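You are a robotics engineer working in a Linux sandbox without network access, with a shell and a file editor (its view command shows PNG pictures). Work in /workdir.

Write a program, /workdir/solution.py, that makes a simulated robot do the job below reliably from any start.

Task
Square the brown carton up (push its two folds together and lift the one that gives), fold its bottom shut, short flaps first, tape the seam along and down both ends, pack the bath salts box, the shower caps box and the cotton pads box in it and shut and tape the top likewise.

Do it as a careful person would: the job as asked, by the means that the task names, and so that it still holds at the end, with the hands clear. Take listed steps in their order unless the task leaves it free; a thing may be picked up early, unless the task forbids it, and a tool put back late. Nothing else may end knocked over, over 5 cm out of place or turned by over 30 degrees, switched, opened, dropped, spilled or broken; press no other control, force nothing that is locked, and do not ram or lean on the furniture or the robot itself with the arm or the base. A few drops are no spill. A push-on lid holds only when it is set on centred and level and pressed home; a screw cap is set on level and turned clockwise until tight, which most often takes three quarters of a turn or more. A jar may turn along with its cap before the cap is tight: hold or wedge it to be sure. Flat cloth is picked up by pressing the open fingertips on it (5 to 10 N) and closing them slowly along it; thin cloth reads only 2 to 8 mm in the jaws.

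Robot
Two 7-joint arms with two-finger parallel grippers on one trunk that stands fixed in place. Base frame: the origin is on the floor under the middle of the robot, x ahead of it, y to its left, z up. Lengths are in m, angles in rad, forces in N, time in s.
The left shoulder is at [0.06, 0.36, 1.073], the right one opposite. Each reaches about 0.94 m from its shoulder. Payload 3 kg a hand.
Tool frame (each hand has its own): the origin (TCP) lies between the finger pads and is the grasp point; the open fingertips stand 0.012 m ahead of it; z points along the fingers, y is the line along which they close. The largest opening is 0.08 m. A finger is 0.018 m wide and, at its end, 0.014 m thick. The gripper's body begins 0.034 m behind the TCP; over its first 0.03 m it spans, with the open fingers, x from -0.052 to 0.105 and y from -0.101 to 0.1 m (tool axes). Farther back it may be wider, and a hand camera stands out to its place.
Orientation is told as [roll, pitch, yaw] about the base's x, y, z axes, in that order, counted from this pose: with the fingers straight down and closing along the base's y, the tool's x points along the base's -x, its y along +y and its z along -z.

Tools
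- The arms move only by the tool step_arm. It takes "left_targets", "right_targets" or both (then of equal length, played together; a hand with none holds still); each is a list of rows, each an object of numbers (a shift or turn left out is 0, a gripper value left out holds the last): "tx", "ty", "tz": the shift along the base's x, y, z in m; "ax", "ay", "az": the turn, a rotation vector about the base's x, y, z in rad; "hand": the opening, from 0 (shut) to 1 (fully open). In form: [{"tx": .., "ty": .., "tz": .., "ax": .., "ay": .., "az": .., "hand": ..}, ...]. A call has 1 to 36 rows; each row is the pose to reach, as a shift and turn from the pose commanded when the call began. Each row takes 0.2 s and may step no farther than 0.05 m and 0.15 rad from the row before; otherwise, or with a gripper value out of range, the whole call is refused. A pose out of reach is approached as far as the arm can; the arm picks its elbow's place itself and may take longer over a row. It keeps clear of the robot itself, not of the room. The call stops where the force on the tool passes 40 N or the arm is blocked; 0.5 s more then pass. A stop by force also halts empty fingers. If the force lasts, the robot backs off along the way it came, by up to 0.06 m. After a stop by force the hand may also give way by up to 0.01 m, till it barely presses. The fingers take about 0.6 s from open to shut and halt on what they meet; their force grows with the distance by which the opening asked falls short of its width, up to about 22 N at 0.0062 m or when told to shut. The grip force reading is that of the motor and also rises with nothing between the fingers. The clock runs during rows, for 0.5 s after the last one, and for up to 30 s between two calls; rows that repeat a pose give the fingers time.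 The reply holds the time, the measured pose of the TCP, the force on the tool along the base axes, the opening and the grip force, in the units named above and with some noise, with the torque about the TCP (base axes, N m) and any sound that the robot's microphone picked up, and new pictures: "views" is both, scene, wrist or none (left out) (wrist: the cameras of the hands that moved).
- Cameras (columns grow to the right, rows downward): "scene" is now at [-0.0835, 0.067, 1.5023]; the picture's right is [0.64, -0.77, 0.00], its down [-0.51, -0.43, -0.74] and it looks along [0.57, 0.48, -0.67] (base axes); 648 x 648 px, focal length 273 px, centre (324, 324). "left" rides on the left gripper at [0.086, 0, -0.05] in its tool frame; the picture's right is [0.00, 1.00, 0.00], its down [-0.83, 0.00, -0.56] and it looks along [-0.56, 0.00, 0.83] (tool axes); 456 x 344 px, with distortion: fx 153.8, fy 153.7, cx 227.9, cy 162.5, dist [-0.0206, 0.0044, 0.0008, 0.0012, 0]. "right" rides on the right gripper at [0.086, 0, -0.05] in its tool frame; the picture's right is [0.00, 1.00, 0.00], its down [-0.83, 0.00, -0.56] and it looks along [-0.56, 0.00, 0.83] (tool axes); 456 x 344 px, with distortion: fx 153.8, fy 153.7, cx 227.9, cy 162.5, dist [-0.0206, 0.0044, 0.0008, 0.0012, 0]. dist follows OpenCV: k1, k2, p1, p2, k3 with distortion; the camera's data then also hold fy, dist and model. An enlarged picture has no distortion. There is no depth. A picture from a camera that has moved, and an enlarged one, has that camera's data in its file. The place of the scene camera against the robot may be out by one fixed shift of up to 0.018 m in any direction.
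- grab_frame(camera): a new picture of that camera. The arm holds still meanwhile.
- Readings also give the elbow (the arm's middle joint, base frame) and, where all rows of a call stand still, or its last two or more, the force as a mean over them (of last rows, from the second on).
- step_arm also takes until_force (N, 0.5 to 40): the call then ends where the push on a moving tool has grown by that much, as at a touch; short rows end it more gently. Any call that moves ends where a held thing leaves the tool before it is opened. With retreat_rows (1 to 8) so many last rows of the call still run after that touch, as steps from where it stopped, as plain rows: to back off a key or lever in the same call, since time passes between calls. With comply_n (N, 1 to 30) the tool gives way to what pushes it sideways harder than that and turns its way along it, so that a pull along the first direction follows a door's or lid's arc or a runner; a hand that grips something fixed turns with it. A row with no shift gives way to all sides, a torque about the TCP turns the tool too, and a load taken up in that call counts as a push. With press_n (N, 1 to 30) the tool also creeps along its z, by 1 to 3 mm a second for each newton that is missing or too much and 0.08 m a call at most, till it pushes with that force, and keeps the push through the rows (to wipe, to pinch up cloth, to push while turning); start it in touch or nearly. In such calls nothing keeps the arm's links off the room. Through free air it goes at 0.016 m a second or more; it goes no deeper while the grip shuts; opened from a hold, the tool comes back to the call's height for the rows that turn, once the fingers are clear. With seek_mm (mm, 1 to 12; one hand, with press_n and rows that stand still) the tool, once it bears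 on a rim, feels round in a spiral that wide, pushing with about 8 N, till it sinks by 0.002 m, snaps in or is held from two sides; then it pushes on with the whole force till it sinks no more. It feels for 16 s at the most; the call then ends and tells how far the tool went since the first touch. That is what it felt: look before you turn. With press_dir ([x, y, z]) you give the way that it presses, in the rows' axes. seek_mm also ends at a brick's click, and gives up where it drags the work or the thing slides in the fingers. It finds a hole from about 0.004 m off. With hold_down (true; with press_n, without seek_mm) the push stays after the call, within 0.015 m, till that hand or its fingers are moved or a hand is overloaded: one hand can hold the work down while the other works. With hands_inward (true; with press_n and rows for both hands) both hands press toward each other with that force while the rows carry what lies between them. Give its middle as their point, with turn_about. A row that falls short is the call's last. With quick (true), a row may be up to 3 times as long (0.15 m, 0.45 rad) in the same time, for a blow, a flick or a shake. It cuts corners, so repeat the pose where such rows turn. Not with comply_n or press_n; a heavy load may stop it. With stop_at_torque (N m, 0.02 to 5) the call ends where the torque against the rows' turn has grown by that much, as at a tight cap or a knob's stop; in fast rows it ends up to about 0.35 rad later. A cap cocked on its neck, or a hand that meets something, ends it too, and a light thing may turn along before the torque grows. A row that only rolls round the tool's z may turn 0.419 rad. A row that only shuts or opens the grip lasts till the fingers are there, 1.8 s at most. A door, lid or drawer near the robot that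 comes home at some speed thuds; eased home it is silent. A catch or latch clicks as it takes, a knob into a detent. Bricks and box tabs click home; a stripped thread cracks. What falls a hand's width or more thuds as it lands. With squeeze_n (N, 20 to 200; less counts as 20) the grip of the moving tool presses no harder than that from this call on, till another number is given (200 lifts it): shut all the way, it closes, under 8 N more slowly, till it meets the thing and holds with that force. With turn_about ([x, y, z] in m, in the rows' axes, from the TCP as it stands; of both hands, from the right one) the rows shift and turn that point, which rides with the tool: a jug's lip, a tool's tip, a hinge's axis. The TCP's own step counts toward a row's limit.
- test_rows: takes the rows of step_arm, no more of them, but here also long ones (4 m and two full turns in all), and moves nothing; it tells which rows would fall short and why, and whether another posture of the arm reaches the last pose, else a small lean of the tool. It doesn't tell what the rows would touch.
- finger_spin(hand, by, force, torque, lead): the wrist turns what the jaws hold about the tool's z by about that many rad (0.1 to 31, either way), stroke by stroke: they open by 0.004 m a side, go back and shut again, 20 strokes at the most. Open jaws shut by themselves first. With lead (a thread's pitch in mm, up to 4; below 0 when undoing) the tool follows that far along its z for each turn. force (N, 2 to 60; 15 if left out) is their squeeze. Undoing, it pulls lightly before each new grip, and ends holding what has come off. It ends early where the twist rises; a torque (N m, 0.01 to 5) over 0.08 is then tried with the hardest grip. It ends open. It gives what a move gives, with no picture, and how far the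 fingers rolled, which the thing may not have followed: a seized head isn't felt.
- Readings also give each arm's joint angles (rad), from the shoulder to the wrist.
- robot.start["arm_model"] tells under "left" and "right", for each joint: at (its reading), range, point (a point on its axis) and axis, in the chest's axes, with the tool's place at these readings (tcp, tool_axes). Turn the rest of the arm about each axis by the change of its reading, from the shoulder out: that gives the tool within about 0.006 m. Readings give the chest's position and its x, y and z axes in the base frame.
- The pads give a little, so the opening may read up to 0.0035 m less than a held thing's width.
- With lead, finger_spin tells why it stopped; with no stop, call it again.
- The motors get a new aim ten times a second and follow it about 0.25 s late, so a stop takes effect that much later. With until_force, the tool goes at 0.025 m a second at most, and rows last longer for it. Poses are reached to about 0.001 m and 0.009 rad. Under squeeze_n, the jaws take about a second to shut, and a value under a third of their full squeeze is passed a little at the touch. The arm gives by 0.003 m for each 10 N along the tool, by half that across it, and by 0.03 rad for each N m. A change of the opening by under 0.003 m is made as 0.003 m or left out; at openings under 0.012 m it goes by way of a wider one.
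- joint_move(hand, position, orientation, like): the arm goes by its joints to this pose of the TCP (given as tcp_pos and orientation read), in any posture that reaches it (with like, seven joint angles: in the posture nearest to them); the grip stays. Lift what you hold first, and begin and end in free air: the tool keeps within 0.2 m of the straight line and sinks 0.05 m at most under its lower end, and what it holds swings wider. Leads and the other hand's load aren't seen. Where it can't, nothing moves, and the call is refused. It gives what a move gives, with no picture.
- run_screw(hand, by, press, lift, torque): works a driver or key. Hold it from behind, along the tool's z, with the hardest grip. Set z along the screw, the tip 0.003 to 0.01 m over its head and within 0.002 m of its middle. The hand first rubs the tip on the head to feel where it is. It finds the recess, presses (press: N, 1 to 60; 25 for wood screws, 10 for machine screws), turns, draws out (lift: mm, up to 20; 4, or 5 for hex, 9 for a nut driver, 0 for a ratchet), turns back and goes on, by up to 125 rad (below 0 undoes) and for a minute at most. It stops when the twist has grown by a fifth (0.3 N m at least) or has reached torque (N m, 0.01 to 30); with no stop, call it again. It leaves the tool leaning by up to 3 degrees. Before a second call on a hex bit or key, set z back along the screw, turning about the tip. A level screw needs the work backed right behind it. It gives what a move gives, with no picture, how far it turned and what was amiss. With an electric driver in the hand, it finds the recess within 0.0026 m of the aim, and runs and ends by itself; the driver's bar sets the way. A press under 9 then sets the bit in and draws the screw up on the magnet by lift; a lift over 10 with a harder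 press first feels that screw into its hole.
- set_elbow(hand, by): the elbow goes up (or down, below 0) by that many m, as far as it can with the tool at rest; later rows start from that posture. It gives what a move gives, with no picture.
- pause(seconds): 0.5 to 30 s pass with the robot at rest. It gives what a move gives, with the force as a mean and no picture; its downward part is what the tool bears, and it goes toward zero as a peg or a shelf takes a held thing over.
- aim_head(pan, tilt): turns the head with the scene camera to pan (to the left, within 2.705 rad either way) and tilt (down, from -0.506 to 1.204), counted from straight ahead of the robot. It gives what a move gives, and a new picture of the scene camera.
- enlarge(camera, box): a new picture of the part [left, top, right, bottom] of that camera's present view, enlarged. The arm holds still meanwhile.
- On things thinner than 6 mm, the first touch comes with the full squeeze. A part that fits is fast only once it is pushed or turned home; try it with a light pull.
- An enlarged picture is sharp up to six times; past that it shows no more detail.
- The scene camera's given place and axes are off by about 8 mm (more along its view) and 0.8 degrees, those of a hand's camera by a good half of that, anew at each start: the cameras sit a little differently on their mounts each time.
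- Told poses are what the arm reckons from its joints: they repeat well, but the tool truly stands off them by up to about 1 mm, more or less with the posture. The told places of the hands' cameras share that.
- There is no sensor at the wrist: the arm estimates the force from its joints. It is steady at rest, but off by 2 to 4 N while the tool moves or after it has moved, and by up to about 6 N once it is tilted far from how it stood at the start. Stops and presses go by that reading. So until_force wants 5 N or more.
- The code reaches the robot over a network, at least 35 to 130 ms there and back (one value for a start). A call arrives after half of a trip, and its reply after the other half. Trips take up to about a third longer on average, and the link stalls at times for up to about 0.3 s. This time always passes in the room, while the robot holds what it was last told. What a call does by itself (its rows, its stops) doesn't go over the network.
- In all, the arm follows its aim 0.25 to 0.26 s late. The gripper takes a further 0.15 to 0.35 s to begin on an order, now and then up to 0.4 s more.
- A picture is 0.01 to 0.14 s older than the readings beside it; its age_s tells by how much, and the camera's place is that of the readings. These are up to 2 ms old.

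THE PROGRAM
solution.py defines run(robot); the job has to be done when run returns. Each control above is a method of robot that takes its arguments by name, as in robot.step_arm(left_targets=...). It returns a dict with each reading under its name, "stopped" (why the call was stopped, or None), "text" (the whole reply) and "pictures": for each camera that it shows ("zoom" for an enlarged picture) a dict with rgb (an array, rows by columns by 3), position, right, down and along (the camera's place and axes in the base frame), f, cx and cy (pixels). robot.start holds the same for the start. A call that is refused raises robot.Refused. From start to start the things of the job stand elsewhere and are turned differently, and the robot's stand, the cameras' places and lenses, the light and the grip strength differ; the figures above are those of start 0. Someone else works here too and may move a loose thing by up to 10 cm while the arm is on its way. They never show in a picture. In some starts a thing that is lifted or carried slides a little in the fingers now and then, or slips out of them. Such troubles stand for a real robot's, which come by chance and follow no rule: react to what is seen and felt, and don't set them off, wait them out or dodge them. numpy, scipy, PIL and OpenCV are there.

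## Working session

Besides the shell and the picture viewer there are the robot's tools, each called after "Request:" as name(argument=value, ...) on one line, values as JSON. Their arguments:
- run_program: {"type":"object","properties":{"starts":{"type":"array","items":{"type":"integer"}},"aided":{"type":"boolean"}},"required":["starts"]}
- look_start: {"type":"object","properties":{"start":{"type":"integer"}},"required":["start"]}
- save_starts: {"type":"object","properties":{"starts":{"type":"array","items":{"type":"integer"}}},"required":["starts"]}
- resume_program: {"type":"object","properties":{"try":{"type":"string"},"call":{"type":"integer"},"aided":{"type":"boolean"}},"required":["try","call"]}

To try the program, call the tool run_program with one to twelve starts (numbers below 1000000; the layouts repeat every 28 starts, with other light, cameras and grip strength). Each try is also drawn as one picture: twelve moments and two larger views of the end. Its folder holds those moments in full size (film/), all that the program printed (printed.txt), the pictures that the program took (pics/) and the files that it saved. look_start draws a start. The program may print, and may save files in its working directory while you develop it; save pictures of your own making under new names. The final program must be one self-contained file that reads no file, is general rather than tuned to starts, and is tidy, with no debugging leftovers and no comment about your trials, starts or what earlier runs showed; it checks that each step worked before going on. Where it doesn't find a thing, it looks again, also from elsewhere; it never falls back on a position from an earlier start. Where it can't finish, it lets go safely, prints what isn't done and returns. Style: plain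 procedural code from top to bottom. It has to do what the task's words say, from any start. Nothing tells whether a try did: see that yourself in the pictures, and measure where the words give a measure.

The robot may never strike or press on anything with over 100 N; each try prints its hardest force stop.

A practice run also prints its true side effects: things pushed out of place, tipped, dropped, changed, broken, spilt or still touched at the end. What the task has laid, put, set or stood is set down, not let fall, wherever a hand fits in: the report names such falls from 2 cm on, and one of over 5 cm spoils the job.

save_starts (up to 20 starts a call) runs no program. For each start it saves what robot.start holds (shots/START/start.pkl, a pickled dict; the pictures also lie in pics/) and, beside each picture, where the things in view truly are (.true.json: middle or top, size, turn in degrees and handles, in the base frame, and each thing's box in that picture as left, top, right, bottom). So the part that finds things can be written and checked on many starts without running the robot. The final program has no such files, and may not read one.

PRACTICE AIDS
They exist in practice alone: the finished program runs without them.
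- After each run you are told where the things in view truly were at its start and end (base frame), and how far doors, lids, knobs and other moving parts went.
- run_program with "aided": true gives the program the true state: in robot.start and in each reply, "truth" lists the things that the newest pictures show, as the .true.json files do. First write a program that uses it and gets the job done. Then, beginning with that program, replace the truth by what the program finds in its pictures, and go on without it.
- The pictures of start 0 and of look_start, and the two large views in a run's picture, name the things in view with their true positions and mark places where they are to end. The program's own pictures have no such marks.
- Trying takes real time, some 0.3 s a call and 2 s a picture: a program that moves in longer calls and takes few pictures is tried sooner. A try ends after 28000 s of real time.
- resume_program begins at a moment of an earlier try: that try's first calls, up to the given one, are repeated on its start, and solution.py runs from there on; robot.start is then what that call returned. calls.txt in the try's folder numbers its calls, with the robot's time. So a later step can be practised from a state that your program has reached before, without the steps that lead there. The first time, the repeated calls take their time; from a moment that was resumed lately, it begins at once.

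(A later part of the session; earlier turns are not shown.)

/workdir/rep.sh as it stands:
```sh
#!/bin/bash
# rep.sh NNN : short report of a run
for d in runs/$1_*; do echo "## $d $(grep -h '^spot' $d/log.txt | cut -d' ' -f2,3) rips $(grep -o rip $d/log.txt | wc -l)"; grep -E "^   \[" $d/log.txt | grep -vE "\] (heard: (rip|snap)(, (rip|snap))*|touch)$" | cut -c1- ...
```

Request:
run_program(starts=[11,21,22,24,25,1,5,42], aided=true)

```text
start 11: the program ran to its end; ended at 688 s after 335 calls; force stops 0; side effects: none; picture: runs/058_start11/film.png
truly, at the start (base frame, m): brown carton middle [0.686, -0.339, 0.746], turned -135.0 degrees; bath salts box middle [0.608, -0.138, 0.769], turned 16.0 degrees; brown carton inside top [0.656, -0.31, 0.818], turned -135.0 degrees; shower caps box middle [0.623, -0.012, 0.76], turned 57.0 degrees; cotton pads box middle [0.763, -0.087, 0.771], turned -67.0 degrees; brown carton right bottom flap middle [0.506, -0.407, 0.748], turned to -0.0 degrees (shut 90.0, open 0.0); brown carton back bottom flap middle [0.528, -0.38, 0.755], turned to 0.0 degrees (shut 90.0, open 0.0); brown carton back wall middle [0.587, -0.439, 0.755], turned to 178.0 degrees (shut 90.0, open 0.0); brown carton front bottom flap middle [0.626, -0.28, 0.746], turned to 0.0 degrees (shut 90.0, open 0.0); brown carton back top flap middle [0.647, -0.498, 0.755], turned to 0.0 degrees (shut 90.0, open 0.0); brown carton left bottom flap middle [0.654, -0.258, 0.752], turned to 0.0 degrees (shut 90.0, open 0.0); brown carton left wall middle [0.71, -0.315, 0.752], turned to 2.0 degrees (shut 90.0, open 0.0); brown carton front top flap middle [0.745, -0.398, 0.746], turned to 0.0 degrees (shut 90.0, open 0.0); brown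 carton left top flap middle [0.767, -0.371, 0.752], turned to 0.0 degrees (shut 90.0, open 0.0)
truly, at the end (base frame, m): brown carton middle [0.618, -0.017, 0.794], turned 4.0 degrees; bath salts box middle [0.676, -0.085, 0.776], turned 4.0 degrees; brown carton inside top [0.623, -0.088, 0.752], turned 4.0 degrees; shower caps box middle [0.676, -0.085, 0.817], turned 4.0 degrees; cotton pads box middle [0.581, -0.095, 0.778], turned -176.0 degrees
truly, parts that move: brown carton right bottom flap turns from 90 (shut) to 0 (open) degrees: -0 at the start, -0 to 155.6 on the way, 89.9 at the end; brown carton back bottom flap turns from 90 (shut) to 0 (open) degrees: 0 at the start, 0 to 90.6 on the way, 90.2 at the end; brown carton back wall turns from 90 (shut) to 0 (open) degrees: 178 at the start, 46.7 to 178 on the way, 90.9 at the end; brown carton front bottom flap turns from 90 (shut) to 0 (open) degrees: 0 at the start, 0 to 90.6 on the way, 90.2 at the end; brown carton back top flap turns from 90 (shut) to 0 (open) degrees: 0 at the start, -89.3 to 89.9 on the way, 51.1 at the end; brown carton left bottom flap turns from 90 (shut) to 0 (open) degrees: 0 at the start, 0 to 157.4 on the way, 89.9 at the end; brown carton left wall turns from 90 (shut) to 0 (open) degrees: 2 at the start, 2 to 133.3 on the way, 89.1 at the end; brown carton front top flap turns from 90 (shut) to 0 (open) degrees: 0 at the start, -88.1 to 87 on the way, 48.7 at the end

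start 21: the program ran to its end; ended at 723 s after 327 calls; force stops 0; side effects: none; picture: runs/058_start21/film.png
truly, at the start (base frame, m): bath salts box middle [0.573, 0.207, 0.774], turned -72.0 degrees; brown carton inside top [0.655, -0.034, 0.823], turned -99.0 degrees; shower caps box middle [0.554, 0.362, 0.765], turned -92.0 degrees; cotton pads box middle [0.728, 0.231, 0.776], turned -113.0 degrees; brown carton back bottom flap middle [0.593, -0.166, 0.76], turned to 0.0 degrees (shut 90.0, open 0.0); brown carton front bottom flap middle [0.614, -0.028, 0.751], turned to 0.0 degrees (shut 90.0, open 0.0); brown carton left bottom flap middle [0.623, 0.006, 0.757], turned to 0.0 degrees (shut 90.0, open 0.0); brown carton back wall middle [0.676, -0.179, 0.76], turned to 178.0 degrees (shut 90.0, open 0.0); brown carton left wall middle [0.702, -0.006, 0.757], turned to 2.0 degrees (shut 90.0, open 0.0); brown carton back top flap middle [0.759, -0.191, 0.76], turned to 0.0 degrees (shut 90.0, open 0.0); brown carton front top flap middle [0.78, -0.053, 0.751], turned to 0.0 degrees (shut 90.0, open 0.0); brown carton left top flap middle [0.781, -0.017, 0.757], turned to 0.0 degrees (shut 90.0, open 0.0)
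truly, at the end (base frame, m): brown carton middle [0.639, -0.036, 0.799], turned -178.0 degrees; bath salts box middle [0.687, 0.035, 0.781], turned 2.0 degrees; brown carton inside top [0.637, 0.036, 0.757], turned -178.0 degrees; shower caps box middle [0.686, 0.036, 0.822], turned 1.0 degrees; cotton pads box middle [0.586, 0.032, 0.783], turned -178.0 degrees; red tape gun middle [0.726, -0.387, 0.778], turned 25.0 degrees; brown carton back top flap middle [0.629, 0.072, 0.847], turned to 90.3 degrees (shut 90.0, open 0.0); brown carton back wall middle [0.628, 0.107, 0.799], turned to 92.7 degrees (shut 90.0, open 0.0)
truly, parts that move: brown carton back bottom flap turns from 90 (shut) to 0 (open) degrees: 0 at the start, 0 to 90.4 on the way, 90 at the end; brown carton front bottom flap turns from 90 (shut) to 0 (open) degrees: 0 at the start, -0.1 to 90.4 on the way, 90 at the end; brown carton left bottom flap turns from 90 (shut) to 0 (open) degrees: 0 at the start, 0 to 154.6 on the way, 89.7 at the end; brown carton back wall turns from 90 (shut) to 0 (open) degrees: 178 at the start, 46.7 to 178 on the way, 92.7 at the end; brown carton left wall turns from 90 (shut) to 0 (open) degrees: 2 at the start, 2 to 133.3 on the way, 87.3 at the end; brown carton back top flap turns from 90 (shut) to 0 (open) degrees: 0 at the start, -87.4 to 90.3 on the way, 90.3 at the end; brown carton front top flap turns from 90 (shut) to 0 (open) degrees: 0 at the start, -88.5 to 90.3 on the way, 90.3 at the end; brown carton left top flap turns from 90 (shut) to 0 (open) degrees: 0 at the start, 0 to 93.1 on the way, 90 at the end

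start 22: the program ran to its end; ended at 817 s after 388 calls; force stops 0; side effects: none; picture: runs/058_start22/film.png
truly, at the start (base frame, m): brown carton middle [0.713, -0.351, 0.744], turned -73.0 degrees; bath salts box middle [0.769, -0.097, 0.767], turned 121.0 degrees; brown carton inside top [0.673, -0.363, 0.816], turned -73.0 degrees; shower caps box middle [0.785, 0.062, 0.758], turned 11.0 degrees; cotton pads box middle [0.906, -0.104, 0.769], turned 134.0 degrees; brown carton left bottom flap middle [0.627, -0.341, 0.75], turned to 0.0 degrees (shut 90.0, open 0.0); brown carton front bottom flap middle [0.633, -0.375, 0.744], turned to 0.0 degrees (shut 90.0, open 0.0); brown carton back bottom flap middle [0.674, -0.509, 0.753], turned to 0.0 degrees (shut 90.0, open 0.0); brown carton left wall middle [0.703, -0.318, 0.75], turned to 2.0 degrees (shut 90.0, open 0.0); brown carton left top flap middle [0.78, -0.295, 0.75], turned to 0.0 degrees (shut 90.0, open 0.0)
truly, at the end (base frame, m): brown carton middle [0.646, -0.039, 0.792], turned -1.0 degrees; bath salts box middle [0.698, -0.113, 0.774], turned 179.0 degrees; brown carton inside top [0.645, -0.11, 0.75], turned -1.0 degrees; shower caps box middle [0.697, -0.113, 0.815], turned -2.0 degrees; cotton pads box middle [0.597, -0.112, 0.776], turned -1.0 degrees; brown carton front top flap middle [0.646, -0.074, 0.84], turned to 90.1 degrees (shut 90.0, open 0.0)
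truly, parts that move: brown carton left bottom flap turns from 90 (shut) to 0 (open) degrees: 0 at the start, 0 to 154.1 on the way, 89.7 at the end; brown carton front bottom flap turns from 90 (shut) to 0 (open) degrees: 0 at the start, -0.1 to 90.5 on the way, 90 at the end; brown carton back bottom flap turns from 90 (shut) to 0 (open) degrees: 0 at the start, 0 to 90.5 on the way, 90 at the end; brown carton left wall turns from 90 (shut) to 0 (open) degrees: 2 at the start, 2 to 133.3 on the way, 89.3 at the end; brown carton left top flap turns from 90 (shut) to 0 (open) degrees: 0 at the start, 0 to 116.2 on the way, 89.9 at the end; brown carton front top flap turns from 90 (shut) to 0 (open) degrees: 0 at the start, -87.5 to 90.1 on the way, 90.1 at the end; brown carton back wall turns from 90 (shut) to 0 (open) degrees: 178 at the start, 46.7 to 178 on the way, 90.7 at the end; brown carton back top flap turns from 90 (shut) to 0 (open) degrees: 0 at the start, -88.8 to 90.3 on the way, 90.2 at the end

start 24: the program ran to its end; ended at 742 s after 332 calls; force stops 0; side effects: none; picture: runs/058_start24/film.png
truly, at the start (base frame, m): brown carton middle [0.614, -0.174, 0.741], turned -54.0 degrees; bath salts box middle [0.587, 0.235, 0.765], turned 30.0 degrees; brown carton inside top [0.58, -0.199, 0.813], turned -54.0 degrees; shower caps box middle [0.744, 0.204, 0.756], turned -137.0 degrees; cotton pads box middle [0.637, 0.118, 0.767], turned -79.0 degrees; brown carton left bottom flap middle [0.529, -0.192, 0.748], turned to 0.0 degrees (shut 90.0, open 0.0); brown carton front bottom flap middle [0.546, -0.223, 0.741], turned to 0.0 degrees (shut 90.0, open 0.0); brown carton back bottom flap middle [0.628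, -0.337, 0.75], turned to 0.0 degrees (shut 90.0, open 0.0); brown carton left wall middle [0.594, -0.146, 0.748], turned to 2.0 degrees (shut 90.0, open 0.0); brown carton back wall middle [0.696, -0.288, 0.75], turned to 178.0 degrees (shut 90.0, open 0.0); brown carton left top flap middle [0.659, -0.099, 0.748], turned to 0.0 degrees (shut 90.0, open 0.0); brown carton front top flap middle [0.682, -0.125, 0.741], turned to 0.0 degrees (shut 90.0, open 0.0); brown carton back top flap middle [0.764, -0.239, 0.75], turned to 0.0 degrees (shut 90.0, open 0.0); red tape gun middle [0.709, -0.539, 0.769], turned 7.0 degrees
truly, at the end (base frame, m): brown carton middle [0.635, -0.07, 0.79], turned -180.0 degrees; bath salts box middle [0.684, -0.002, 0.772], turned -3.0 degrees; brown carton inside top [0.635, 0.002, 0.747], turned -180.0 degrees; shower caps box middle [0.682, 0.001, 0.813], turned 179.0 degrees; cotton pads box middle [0.584, -0.001, 0.774], turned 179.0 degrees; red tape gun middle [0.709, -0.534, 0.769], turned 8.0 degrees; brown carton back top flap middle [0.628, 0.038, 0.838], turned to 90.3 degrees (shut 90.0, open 0.0); brown carton back wall middle [0.628, 0.073, 0.79], turned to 92.8 degrees (shut 90.0, open 0.0); brown carton front top flap middle [0.635, -0.035, 0.838], turned to 90.3 degrees (shut 90.0, open 0.0)
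truly, parts that move: brown carton left bottom flap turns from 90 (shut) to 0 (open) degrees: 0 at the start, 0 to 152.3 on the way, 89.7 at the end; brown carton front bottom flap turns from 90 (shut) to 0 (open) degrees: 0 at the start, 0 to 90.4 on the way, 90 at the end; brown carton back bottom flap turns from 90 (shut) to 0 (open) degrees: 0 at the start, 0 to 90.5 on the way, 90 at the end; brown carton left wall turns from 90 (shut) to 0 (open) degrees: 2 at the start, 2 to 133.1 on the way, 87.2 at the end; brown carton back wall turns from 90 (shut) to 0 (open) degrees: 178 at the start, 46.9 to 178 on the way, 92.8 at the end; brown carton left top flap turns from 90 (shut) to 0 (open) degrees: 0 at the start, 0 to 93.3 on the way, 89.9 at the end; brown carton front top flap turns from 90 (shut) to 0 (open) degrees: 0 at the start, -88.4 to 90.3 on the way, 90.3 at the end; brown carton back top flap turns from 90 (shut) to 0 (open) degrees: 0 at the start, -88.5 to 90.3 on the way, 90.3 at the end

start 25: the program ran to its end; ended at 239 s after 132 calls; force stops 0; side effects: tape gun is still touched; picture: runs/058_start25/film.png
truly, at the start (base frame, m): brown carton middle [0.647, 0.075, 0.745], turned -81.0 degrees; bath salts box middle [0.603, 0.236, 0.768], turned 9.0 degrees; brown carton inside top [0.606, 0.069, 0.817], turned -81.0 degrees; shower caps box middle [0.57, 0.32, 0.759], turned -11.0 degrees; cotton pads box middle [0.708, 0.4, 0.77], turned 18.0 degrees; brown carton back bottom flap middle [0.586, -0.076, 0.754], turned to 0.0 degrees (shut 90.0, open 0.0); brown carton left bottom flap middle [0.563, 0.097, 0.751], turned to 0.0 degrees (shut 90.0, open 0.0); brown carton front bottom flap middle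 [0.564, 0.062, 0.745], turned to 0.0 degrees (shut 90.0, open 0.0); brown carton back wall middle [0.669, -0.063, 0.754], turned to 178.0 degrees (shut 90.0, open 0.0); brown carton left wall middle [0.642, 0.11, 0.751], turned to 2.0 degrees (shut 90.0, open 0.0); brown carton back top flap middle [0.752, -0.05, 0.754], turned to 0.0 degrees (shut 90.0, open 0.0); brown carton left top flap middle [0.721, 0.122, 0.751], turned to 0.0 degrees (shut 90.0, open 0.0); brown carton front top flap middle [0.73, 0.088, 0.745], turned to 0.0 degrees (shut 90.0, open 0.0)
truly, at the end (base frame, m): brown carton middle [0.63, -0.074, 0.862], turned -1.0 degrees; bath salts box middle [0.49, 0.515, 0.768], turned 0.0 degrees; brown carton inside top [0.631, -0.002, 0.904], turned -1.0 degrees; shower caps box middle [0.49, 0.399, 0.759], turned 0.0 degrees; cotton pads box middle [0.708, 0.4, 0.77], turned 18.0 degrees; red tape gun middle [0.822, -0.226, 0.966], turned 28.0 degrees; brown carton front bottom flap middle [0.631, -0.046, 0.933], turned to 49.5 degrees (shut 90.0, open 0.0); brown carton right wall middle [0.741, -0.003, 0.862], turned to 87.2 degrees (shut 90.0, open 0.0); brown carton right bottom flap middle [0.706, -0.001, 0.903], turned to 96.0 degrees (shut 90.0, open 0.0); brown carton front top flap middle [0.63, -0.073, 0.778], turned to 1.1 degrees (shut 90.0, open 0.0); brown carton right top flap middle [0.741, -0.003, 0.782], turned to -0.0 degrees (shut 90.0, open 0.0); brown carton back bottom flap middle [0.638, 0.042, 0.933], turned to 50.3 degrees (shut 90.0, open 0.0); brown carton left bottom flap middle [0.563, -0.003, 0.904], turned to 93.3 degrees (shut 90.0, open 0.0); brown carton back wall middle [0.638, 0.07, 0.862], turned to 92.8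 degrees (shut 90.0, open 0.0); brown carton left wall middle [0.528, -0.001, 0.862], turned to 87.2 degrees (shut 90.0, open 0.0); brown carton back top flap middle [0.638, 0.069, 0.778], turned to 0.8 degrees (shut 90.0, open 0.0)
truly, parts that move: brown carton back bottom flap turns from 90 (shut) to 0 (open) degrees: 0 at the start, 0 to 87.9 on the way, 50.3 at the end; brown carton left bottom flap turns from 90 (shut) to 0 (open) degrees: 0 at the start, 0 to 154.7 on the way, 93.3 at the end; brown carton front bottom flap turns from 90 (shut) to 0 (open) degrees: 0 at the start, -0.5 to 86.5 on the way, 49.5 at the end; brown carton back wall turns from 90 (shut) to 0 (open) degrees: 178 at the start, 47.2 to 178 on the way, 92.8 at the end; brown carton left wall turns from 90 (shut) to 0 (open) degrees: 2 at the start, 2 to 132.8 on the way, 87.2 at the end; brown carton back top flap turns from 90 (shut) to 0 (open) degrees: 0 at the start, 0 to 0.9 on the way, 0.8 at the end; brown carton left top flap turns from 90 (shut) to 0 (open) degrees: 0 at the start, 0 to 0 on the way, 0 at the end; brown carton front top flap turns from 90 (shut) to 0 (open) degrees: 0 at the start, 0 to 1.1 on the way, 1.1 at the end

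start 1: the program ran to its end; ended at 740 s after 338 calls; force stops 0; side effects: none; picture: runs/058_start1/film.png
truly, at the start (base frame, m): bath salts box middle [0.505, -0.058, 0.764], turned -35.0 degrees; brown carton inside top [0.631, -0.212, 0.812], turned -94.0 degrees; shower caps box middle [0.567, 0.11, 0.755], turned 177.0 degrees; cotton pads box middle [0.749, -0.025, 0.766], turned -42.0 degrees; brown carton back bottom flap middle [0.58, -0.349, 0.749], turned to 0.0 degrees (shut 90.0, open 0.0); brown carton back wall middle [0.664, -0.354, 0.749], turned to 178.0 degrees (shut 90.0, open 0.0); red tape gun middle [0.549, -0.617, 0.768], turned -11.0 degrees; brown carton back top flap middle [0.748, -0.359, 0.749], turned to 0.0 degrees (shut 90.0, open 0.0); brown carton front bottom flap middle [0.589, -0.209, 0.741], turned to 0.0 degrees (shut 90.0, open 0.0); brown carton left bottom flap middle [0.595, -0.174, 0.747], turned to 0.0 degrees (shut 90.0, open 0.0); brown carton left wall middle [0.675, -0.179, 0.747], turned to 2.0 degrees (shut 90.0, open 0.0); brown carton front top flap middle [0.756, -0.219, 0.741], turned to 0.0 degrees (shut 90.0, open 0.0); brown carton left top flap middle [0.755, -0.184, 0.747], turned to 0.0 degrees (shut 90.0, open 0.0)
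truly, at the end (base frame, m): brown carton middle [0.632, -0.07, 0.789], turned -180.0 degrees; bath salts box middle [0.681, -0.001, 0.771], turned 2.0 degrees; brown carton inside top [0.632, 0.002, 0.747], turned -180.0 degrees; shower caps box middle [0.681, 0.001, 0.812], turned 179.0 degrees; cotton pads box middle [0.585, -0.002, 0.773], turned 179.0 degrees; red tape gun middle [0.548, -0.613, 0.768], turned -11.0 degrees; brown carton back top flap middle [0.626, 0.038, 0.837], turned to 90.3 degrees (shut 90.0, open 0.0); brown carton back wall middle [0.626, 0.074, 0.789], turned to 92.7 degrees (shut 90.0, open 0.0); brown carton front top flap middle [0.632, -0.034, 0.837], turned to 90.3 degrees (shut 90.0, open 0.0)
truly, parts that move: brown carton back bottom flap turns from 90 (shut) to 0 (open) degrees: 0 at the start, 0 to 90.4 on the way, 90 at the end; brown carton back wall turns from 90 (shut) to 0 (open) degrees: 178 at the start, 46.7 to 178 on the way, 92.7 at the end; brown carton back top flap turns from 90 (shut) to 0 (open) degrees: 0 at the start, -88.5 to 90.3 on the way, 90.3 at the end; brown carton front bottom flap turns from 90 (shut) to 0 (open) degrees: 0 at the start, -0.2 to 90.5 on the way, 90 at the end; brown carton left bottom flap turns from 90 (shut) to 0 (open) degrees: 0 at the start, 0 to 160.2 on the way, 89.7 at the end; brown carton left wall turns from 90 (shut) to 0 (open) degrees: 2 at the start, 2 to 133.3 on the way, 87.3 at the end; brown carton front top flap turns from 90 (shut) to 0 (open) degrees: 0 at the start, -88.3 to 90.3 on the way, 90.3 at the end; brown carton left top flap turns from 90 (shut) to 0 (open) degrees: 0 at the start, 0 to 93.3 on the way, 90 at the end

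start 5: the program ran to its end; ended at 765 s after 352 calls; force stops 0; side effects: none; picture: runs/058_start5/film.png
truly, at the start (base frame, m): brown carton middle [0.583, -0.253, 0.741], turned -103.0 degrees; bath salts box middle [0.8, -0.073, 0.764], turned -89.0 degrees; brown carton inside top [0.542, -0.243, 0.812], turned -103.0 degrees; shower caps box middle [0.667, -0.117, 0.755], turned 164.0 degrees; cotton pads box middle [0.704, 0.033, 0.766], turned 29.0 degrees; brown carton back bottom flap middle [0.469, -0.37, 0.75], turned to 0.0 degrees (shut 90.0, open 0.0); brown carton back wall middle [0.551, -0.389, 0.75], turned to 178.0 degrees (shut 90.0, open 0.0); brown carton front bottom flap middle [0.502, -0.233, 0.741], turned to 0.0 degrees (shut 90.0, open 0.0); brown carton left bottom flap middle [0.513, -0.2, 0.747], turned to 0.0 degrees (shut 90.0, open 0.0); brown carton left wall middle [0.591, -0.218, 0.747], turned to 2.0 degrees (shut 90.0, open 0.0); brown carton back top flap middle [0.633, -0.408, 0.75], turned to 0.0 degrees (shut 90.0, open 0.0); brown carton front top flap middle [0.665, -0.272, 0.741], turned to 0.0 degrees (shut 90.0, open 0.0); brown carton left top flap middle [0.669, -0.237, 0.747], turned to 0.0 degrees (shut 90.0, open 0.0)
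truly, at the end (base frame, m): brown carton middle [0.605, -0.07, 0.789], turned 7.0 degrees; bath salts box middle [0.667, -0.137, 0.771], turned 8.0 degrees; brown carton inside top [0.614, -0.141, 0.747], turned 7.0 degrees; shower caps box middle [0.667, -0.135, 0.812], turned -172.0 degrees; cotton pads box middle [0.57, -0.15, 0.773], turned -173.0 degrees; brown carton front top flap middle [0.609, -0.105, 0.837], turned to 90.1 degrees (shut 90.0, open 0.0); brown carton left top flap middle [0.545, -0.149, 0.833], turned to 89.9 degrees (shut 90.0, open 0.0)
truly, parts that move: brown carton back bottom flap turns from 90 (shut) to 0 (open) degrees: 0 at the start, 0 to 90.5 on the way, 90 at the end; brown carton back wall turns from 90 (shut) to 0 (open) degrees: 178 at the start, 46.2 to 178 on the way, 91.8 at the end; brown carton front bottom flap turns from 90 (shut) to 0 (open) degrees: 0 at the start, -0.1 to 90.6 on the way, 90 at the end; brown carton left bottom flap turns from 90 (shut) to 0 (open) degrees: 0 at the start, 0 to 159.8 on the way, 89.7 at the end; brown carton left wall turns from 90 (shut) to 0 (open) degrees: 2 at the start, 2 to 133.8 on the way, 88.2 at the end; brown carton back top flap turns from 90 (shut) to 0 (open) degrees: 0 at the start, -88.9 to 90.3 on the way, 90.3 at the end; brown carton front top flap turns from 90 (shut) to 0 (open) degrees: 0 at the start, -87.6 to 90.1 on the way, 90.1 at the end; brown carton left top flap turns from 90 (shut) to 0 (open) degrees: 0 at the start, 0 to 116.4 on the way, 89.9 at the end

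start 42: the program ran to its end; ended at 703 s after 325 calls; force stops 1, the hardest at 40 N; side effects: none; picture: runs/058_start42/film.png
truly, at the start (base frame, m): brown carton middle [0.659, -0.011, 0.736], turned -91.0 degrees; bath salts box middle [0.495, 0.181, 0.759], turned -110.0 degrees; brown carton inside top [0.617, -0.01, 0.807], turned -91.0 degrees; shower caps box middle [0.786, 0.263, 0.75], turned 165.0 degrees; cotton pads box middle [0.651, 0.192, 0.761], turned 157.0 degrees; brown carton back bottom flap middle [0.574, -0.15, 0.744], turned to 0.0 degrees (shut 90.0, open 0.0); brown carton back wall middle [0.658, -0.151, 0.744], turned to 178.0 degrees (shut 90.0, open 0.0); brown carton back top flap middle [0.741, -0.152, 0.744], turned to 0.0 degrees (shut 90.0, open 0.0); brown carton left bottom flap middle [0.579, 0.025, 0.742], turned to 0.0 degrees (shut 90.0, open 0.0); red tape gun middle [0.761, -0.449, 0.763], turned 25.0 degrees; brown carton front bottom flap middle [0.575, -0.01, 0.736], turned to 0.0 degrees (shut 90.0, open 0.0); brown carton left wall middle [0.659, 0.024, 0.742], turned to 2.0 degrees (shut 90.0, open 0.0); brown carton front top flap middle [0.743, -0.012, 0.736], turned to 0.0 degrees (shut 90.0, open 0.0); brown carton left top flap middle [0.739, 0.024, 0.742], turned to 0.0 degrees (shut 90.0, open 0.0)
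truly, at the end (base frame, m): brown carton middle [0.634, -0.072, 0.784], turned -180.0 degrees; bath salts box middle [0.684, -0.002, 0.766], turned 0.0 degrees; brown carton inside top [0.634, -0.001, 0.742], turned -180.0 degrees; shower caps box middle [0.681, -0.001, 0.807], turned -180.0 degrees; cotton pads box middle [0.583, -0.003, 0.768], turned 0.0 degrees; red tape gun middle [0.759, -0.445, 0.763], turned 25.0 degrees; brown carton back top flap middle [0.627, 0.035, 0.832], turned to 90.3 degrees (shut 90.0, open 0.0); brown carton front top flap middle [0.634, -0.037, 0.832], turned to 90.3 degrees (shut 90.0, open 0.0)
truly, parts that move: brown carton back bottom flap turns from 90 (shut) to 0 (open) degrees: 0 at the start, 0 to 90.4 on the way, 90 at the end; brown carton back wall turns from 90 (shut) to 0 (open) degrees: 178 at the start, 47 to 178 on the way, 92.7 at the end; brown carton back top flap turns from 90 (shut) to 0 (open) degrees: 0 at the start, -88 to 90.3 on the way, 90.3 at the end; brown carton left bottom flap turns from 90 (shut) to 0 (open) degrees: 0 at the start, 0 to 154 on the way, 89.7 at the end; brown carton front bottom flap turns from 90 (shut) to 0 (open) degrees: 0 at the start, 0 to 90.4 on the way, 90 at the end; brown carton left wall turns from 90 (shut) to 0 (open) degrees: 2 at the start, 2 to 133 on the way, 87.3 at the end; brown carton front top flap turns from 90 (shut) to 0 (open) degrees: 0 at the start, -87.7 to 90.3 on the way, 90.3 at the end; brown carton left top flap turns from 90 (shut) to 0 (open) degrees: 0 at the start, 0 to 93.2 on the way, 90 at the end
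```

```bash
cd /workdir && ./rep.sh 058;  grep -h "^tape" runs/058_*/log.txt | tr '\n' ';' | sed 's/tape //g; s/ held//g'
```

```text
## runs/058_start1 (630,0,738) 0 rips 26
== END @338 t739 w93 b:89,91,90,90 t:90,88,90,90
## runs/058_start11 (624,-88,744) -8 rips 12
   [324] heard: thud / stopped in row 33 (right hand): the held thing left the tool
FAIL @334 Trouble('the tape gun is not to be seen') [('tape', 1139), ('pick_gun', 1043), ('fetch_gun', 1026), ('find_gun', 422), ('find', 1313), ('find', 403)] w91 b:89,89,90,90 t:87,87,48,51 
## runs/058_start21 (629,33,749) 3 rips 23
== END @327 t722 w93 b:89,91,90,90 t:90,88,90,90
## runs/058_start22 (640,-113,742) -10 rips 24
== END @388 t817 w91 b:89,89,90,90 t:89,89,90,90
## runs/058_start24 (630,0,739) 0 rips 24
== END @332 t741 w93 b:89,94,90,90 t:89,88,90,90
## runs/058_start25 (630,0,742) 0 rips 0
   [129] right hand out of reach, approached as far as the arm can: row 13 (row 13: the arm is stretched; short by 0.005 m and 0.035 rad)
   [131] right hand out of reach, approached as far as the arm can: row 1 (row 1: the arm is stretched; short by 0.008 m and 0.0 rad)
FAIL @131 Trouble('a pose is out of reach') [('tape', 1143), ('put_gun_down', 1061), ('move', 207)] w93 b:93,96,49,50 t:0,0,1,0 
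## runs/058_start42 (630,0,733) 0 rips 24
   [140] stopped in row 1 (right hand): the force on the tool passed its limit at 40 N
== END @325 t702 w93 b:89,91,90,90 t:90,88,90,90
## runs/058_start5 (614,-142,738) -13 rips 25
== END @352 t764 w92 b:89,89,90,90 t:89,89,90,90
True (-2,0,2,0,5,0);True (-2,0,2,0,3,0);True (-3,0,2,0,7,0);True (-3,0,3,0,9,0);True (-3,0,2,0,16,0);True (-2,0,2,0,-5,0);True (-2,0,1,0,12,0);True (-1,0,4,0,25,0);True (-1,0,3,0,20,0);True (-2,0,4,0,27,0);True (-2,0,3,0,10,0);True (-2,0,3,0,-1,0);True (-2,0,-1,0,-28,0);
```

```bash
cd /workdir && ls && wc -l src/*.py
```

```text
dev.py
dry.py
dry2.py
ed.py
exp_close.py
exp_flip.py
exp_overfold.py
exp_pack.py
exp_tape1.py
exp_tape2.py
exp_tip.py
exp_top.py
fits.py
ik.py
kin.py
last.sh
lib0.py
lib1.py
mk.sh
mont.py
moves.py
off.py
pics
plan.py
rect.py
rep.sh
runs
shots
solution.py
src
start0
survey.py
tp.py
tr.sh
  257 src/a_base.py
  270 src/b_vision.py
  230 src/c_front.py
  208 src/d_carton.py
  185 src/e_tape.py
   71 src/f_pack.py
   54 src/z_run.py
 1275 total
```

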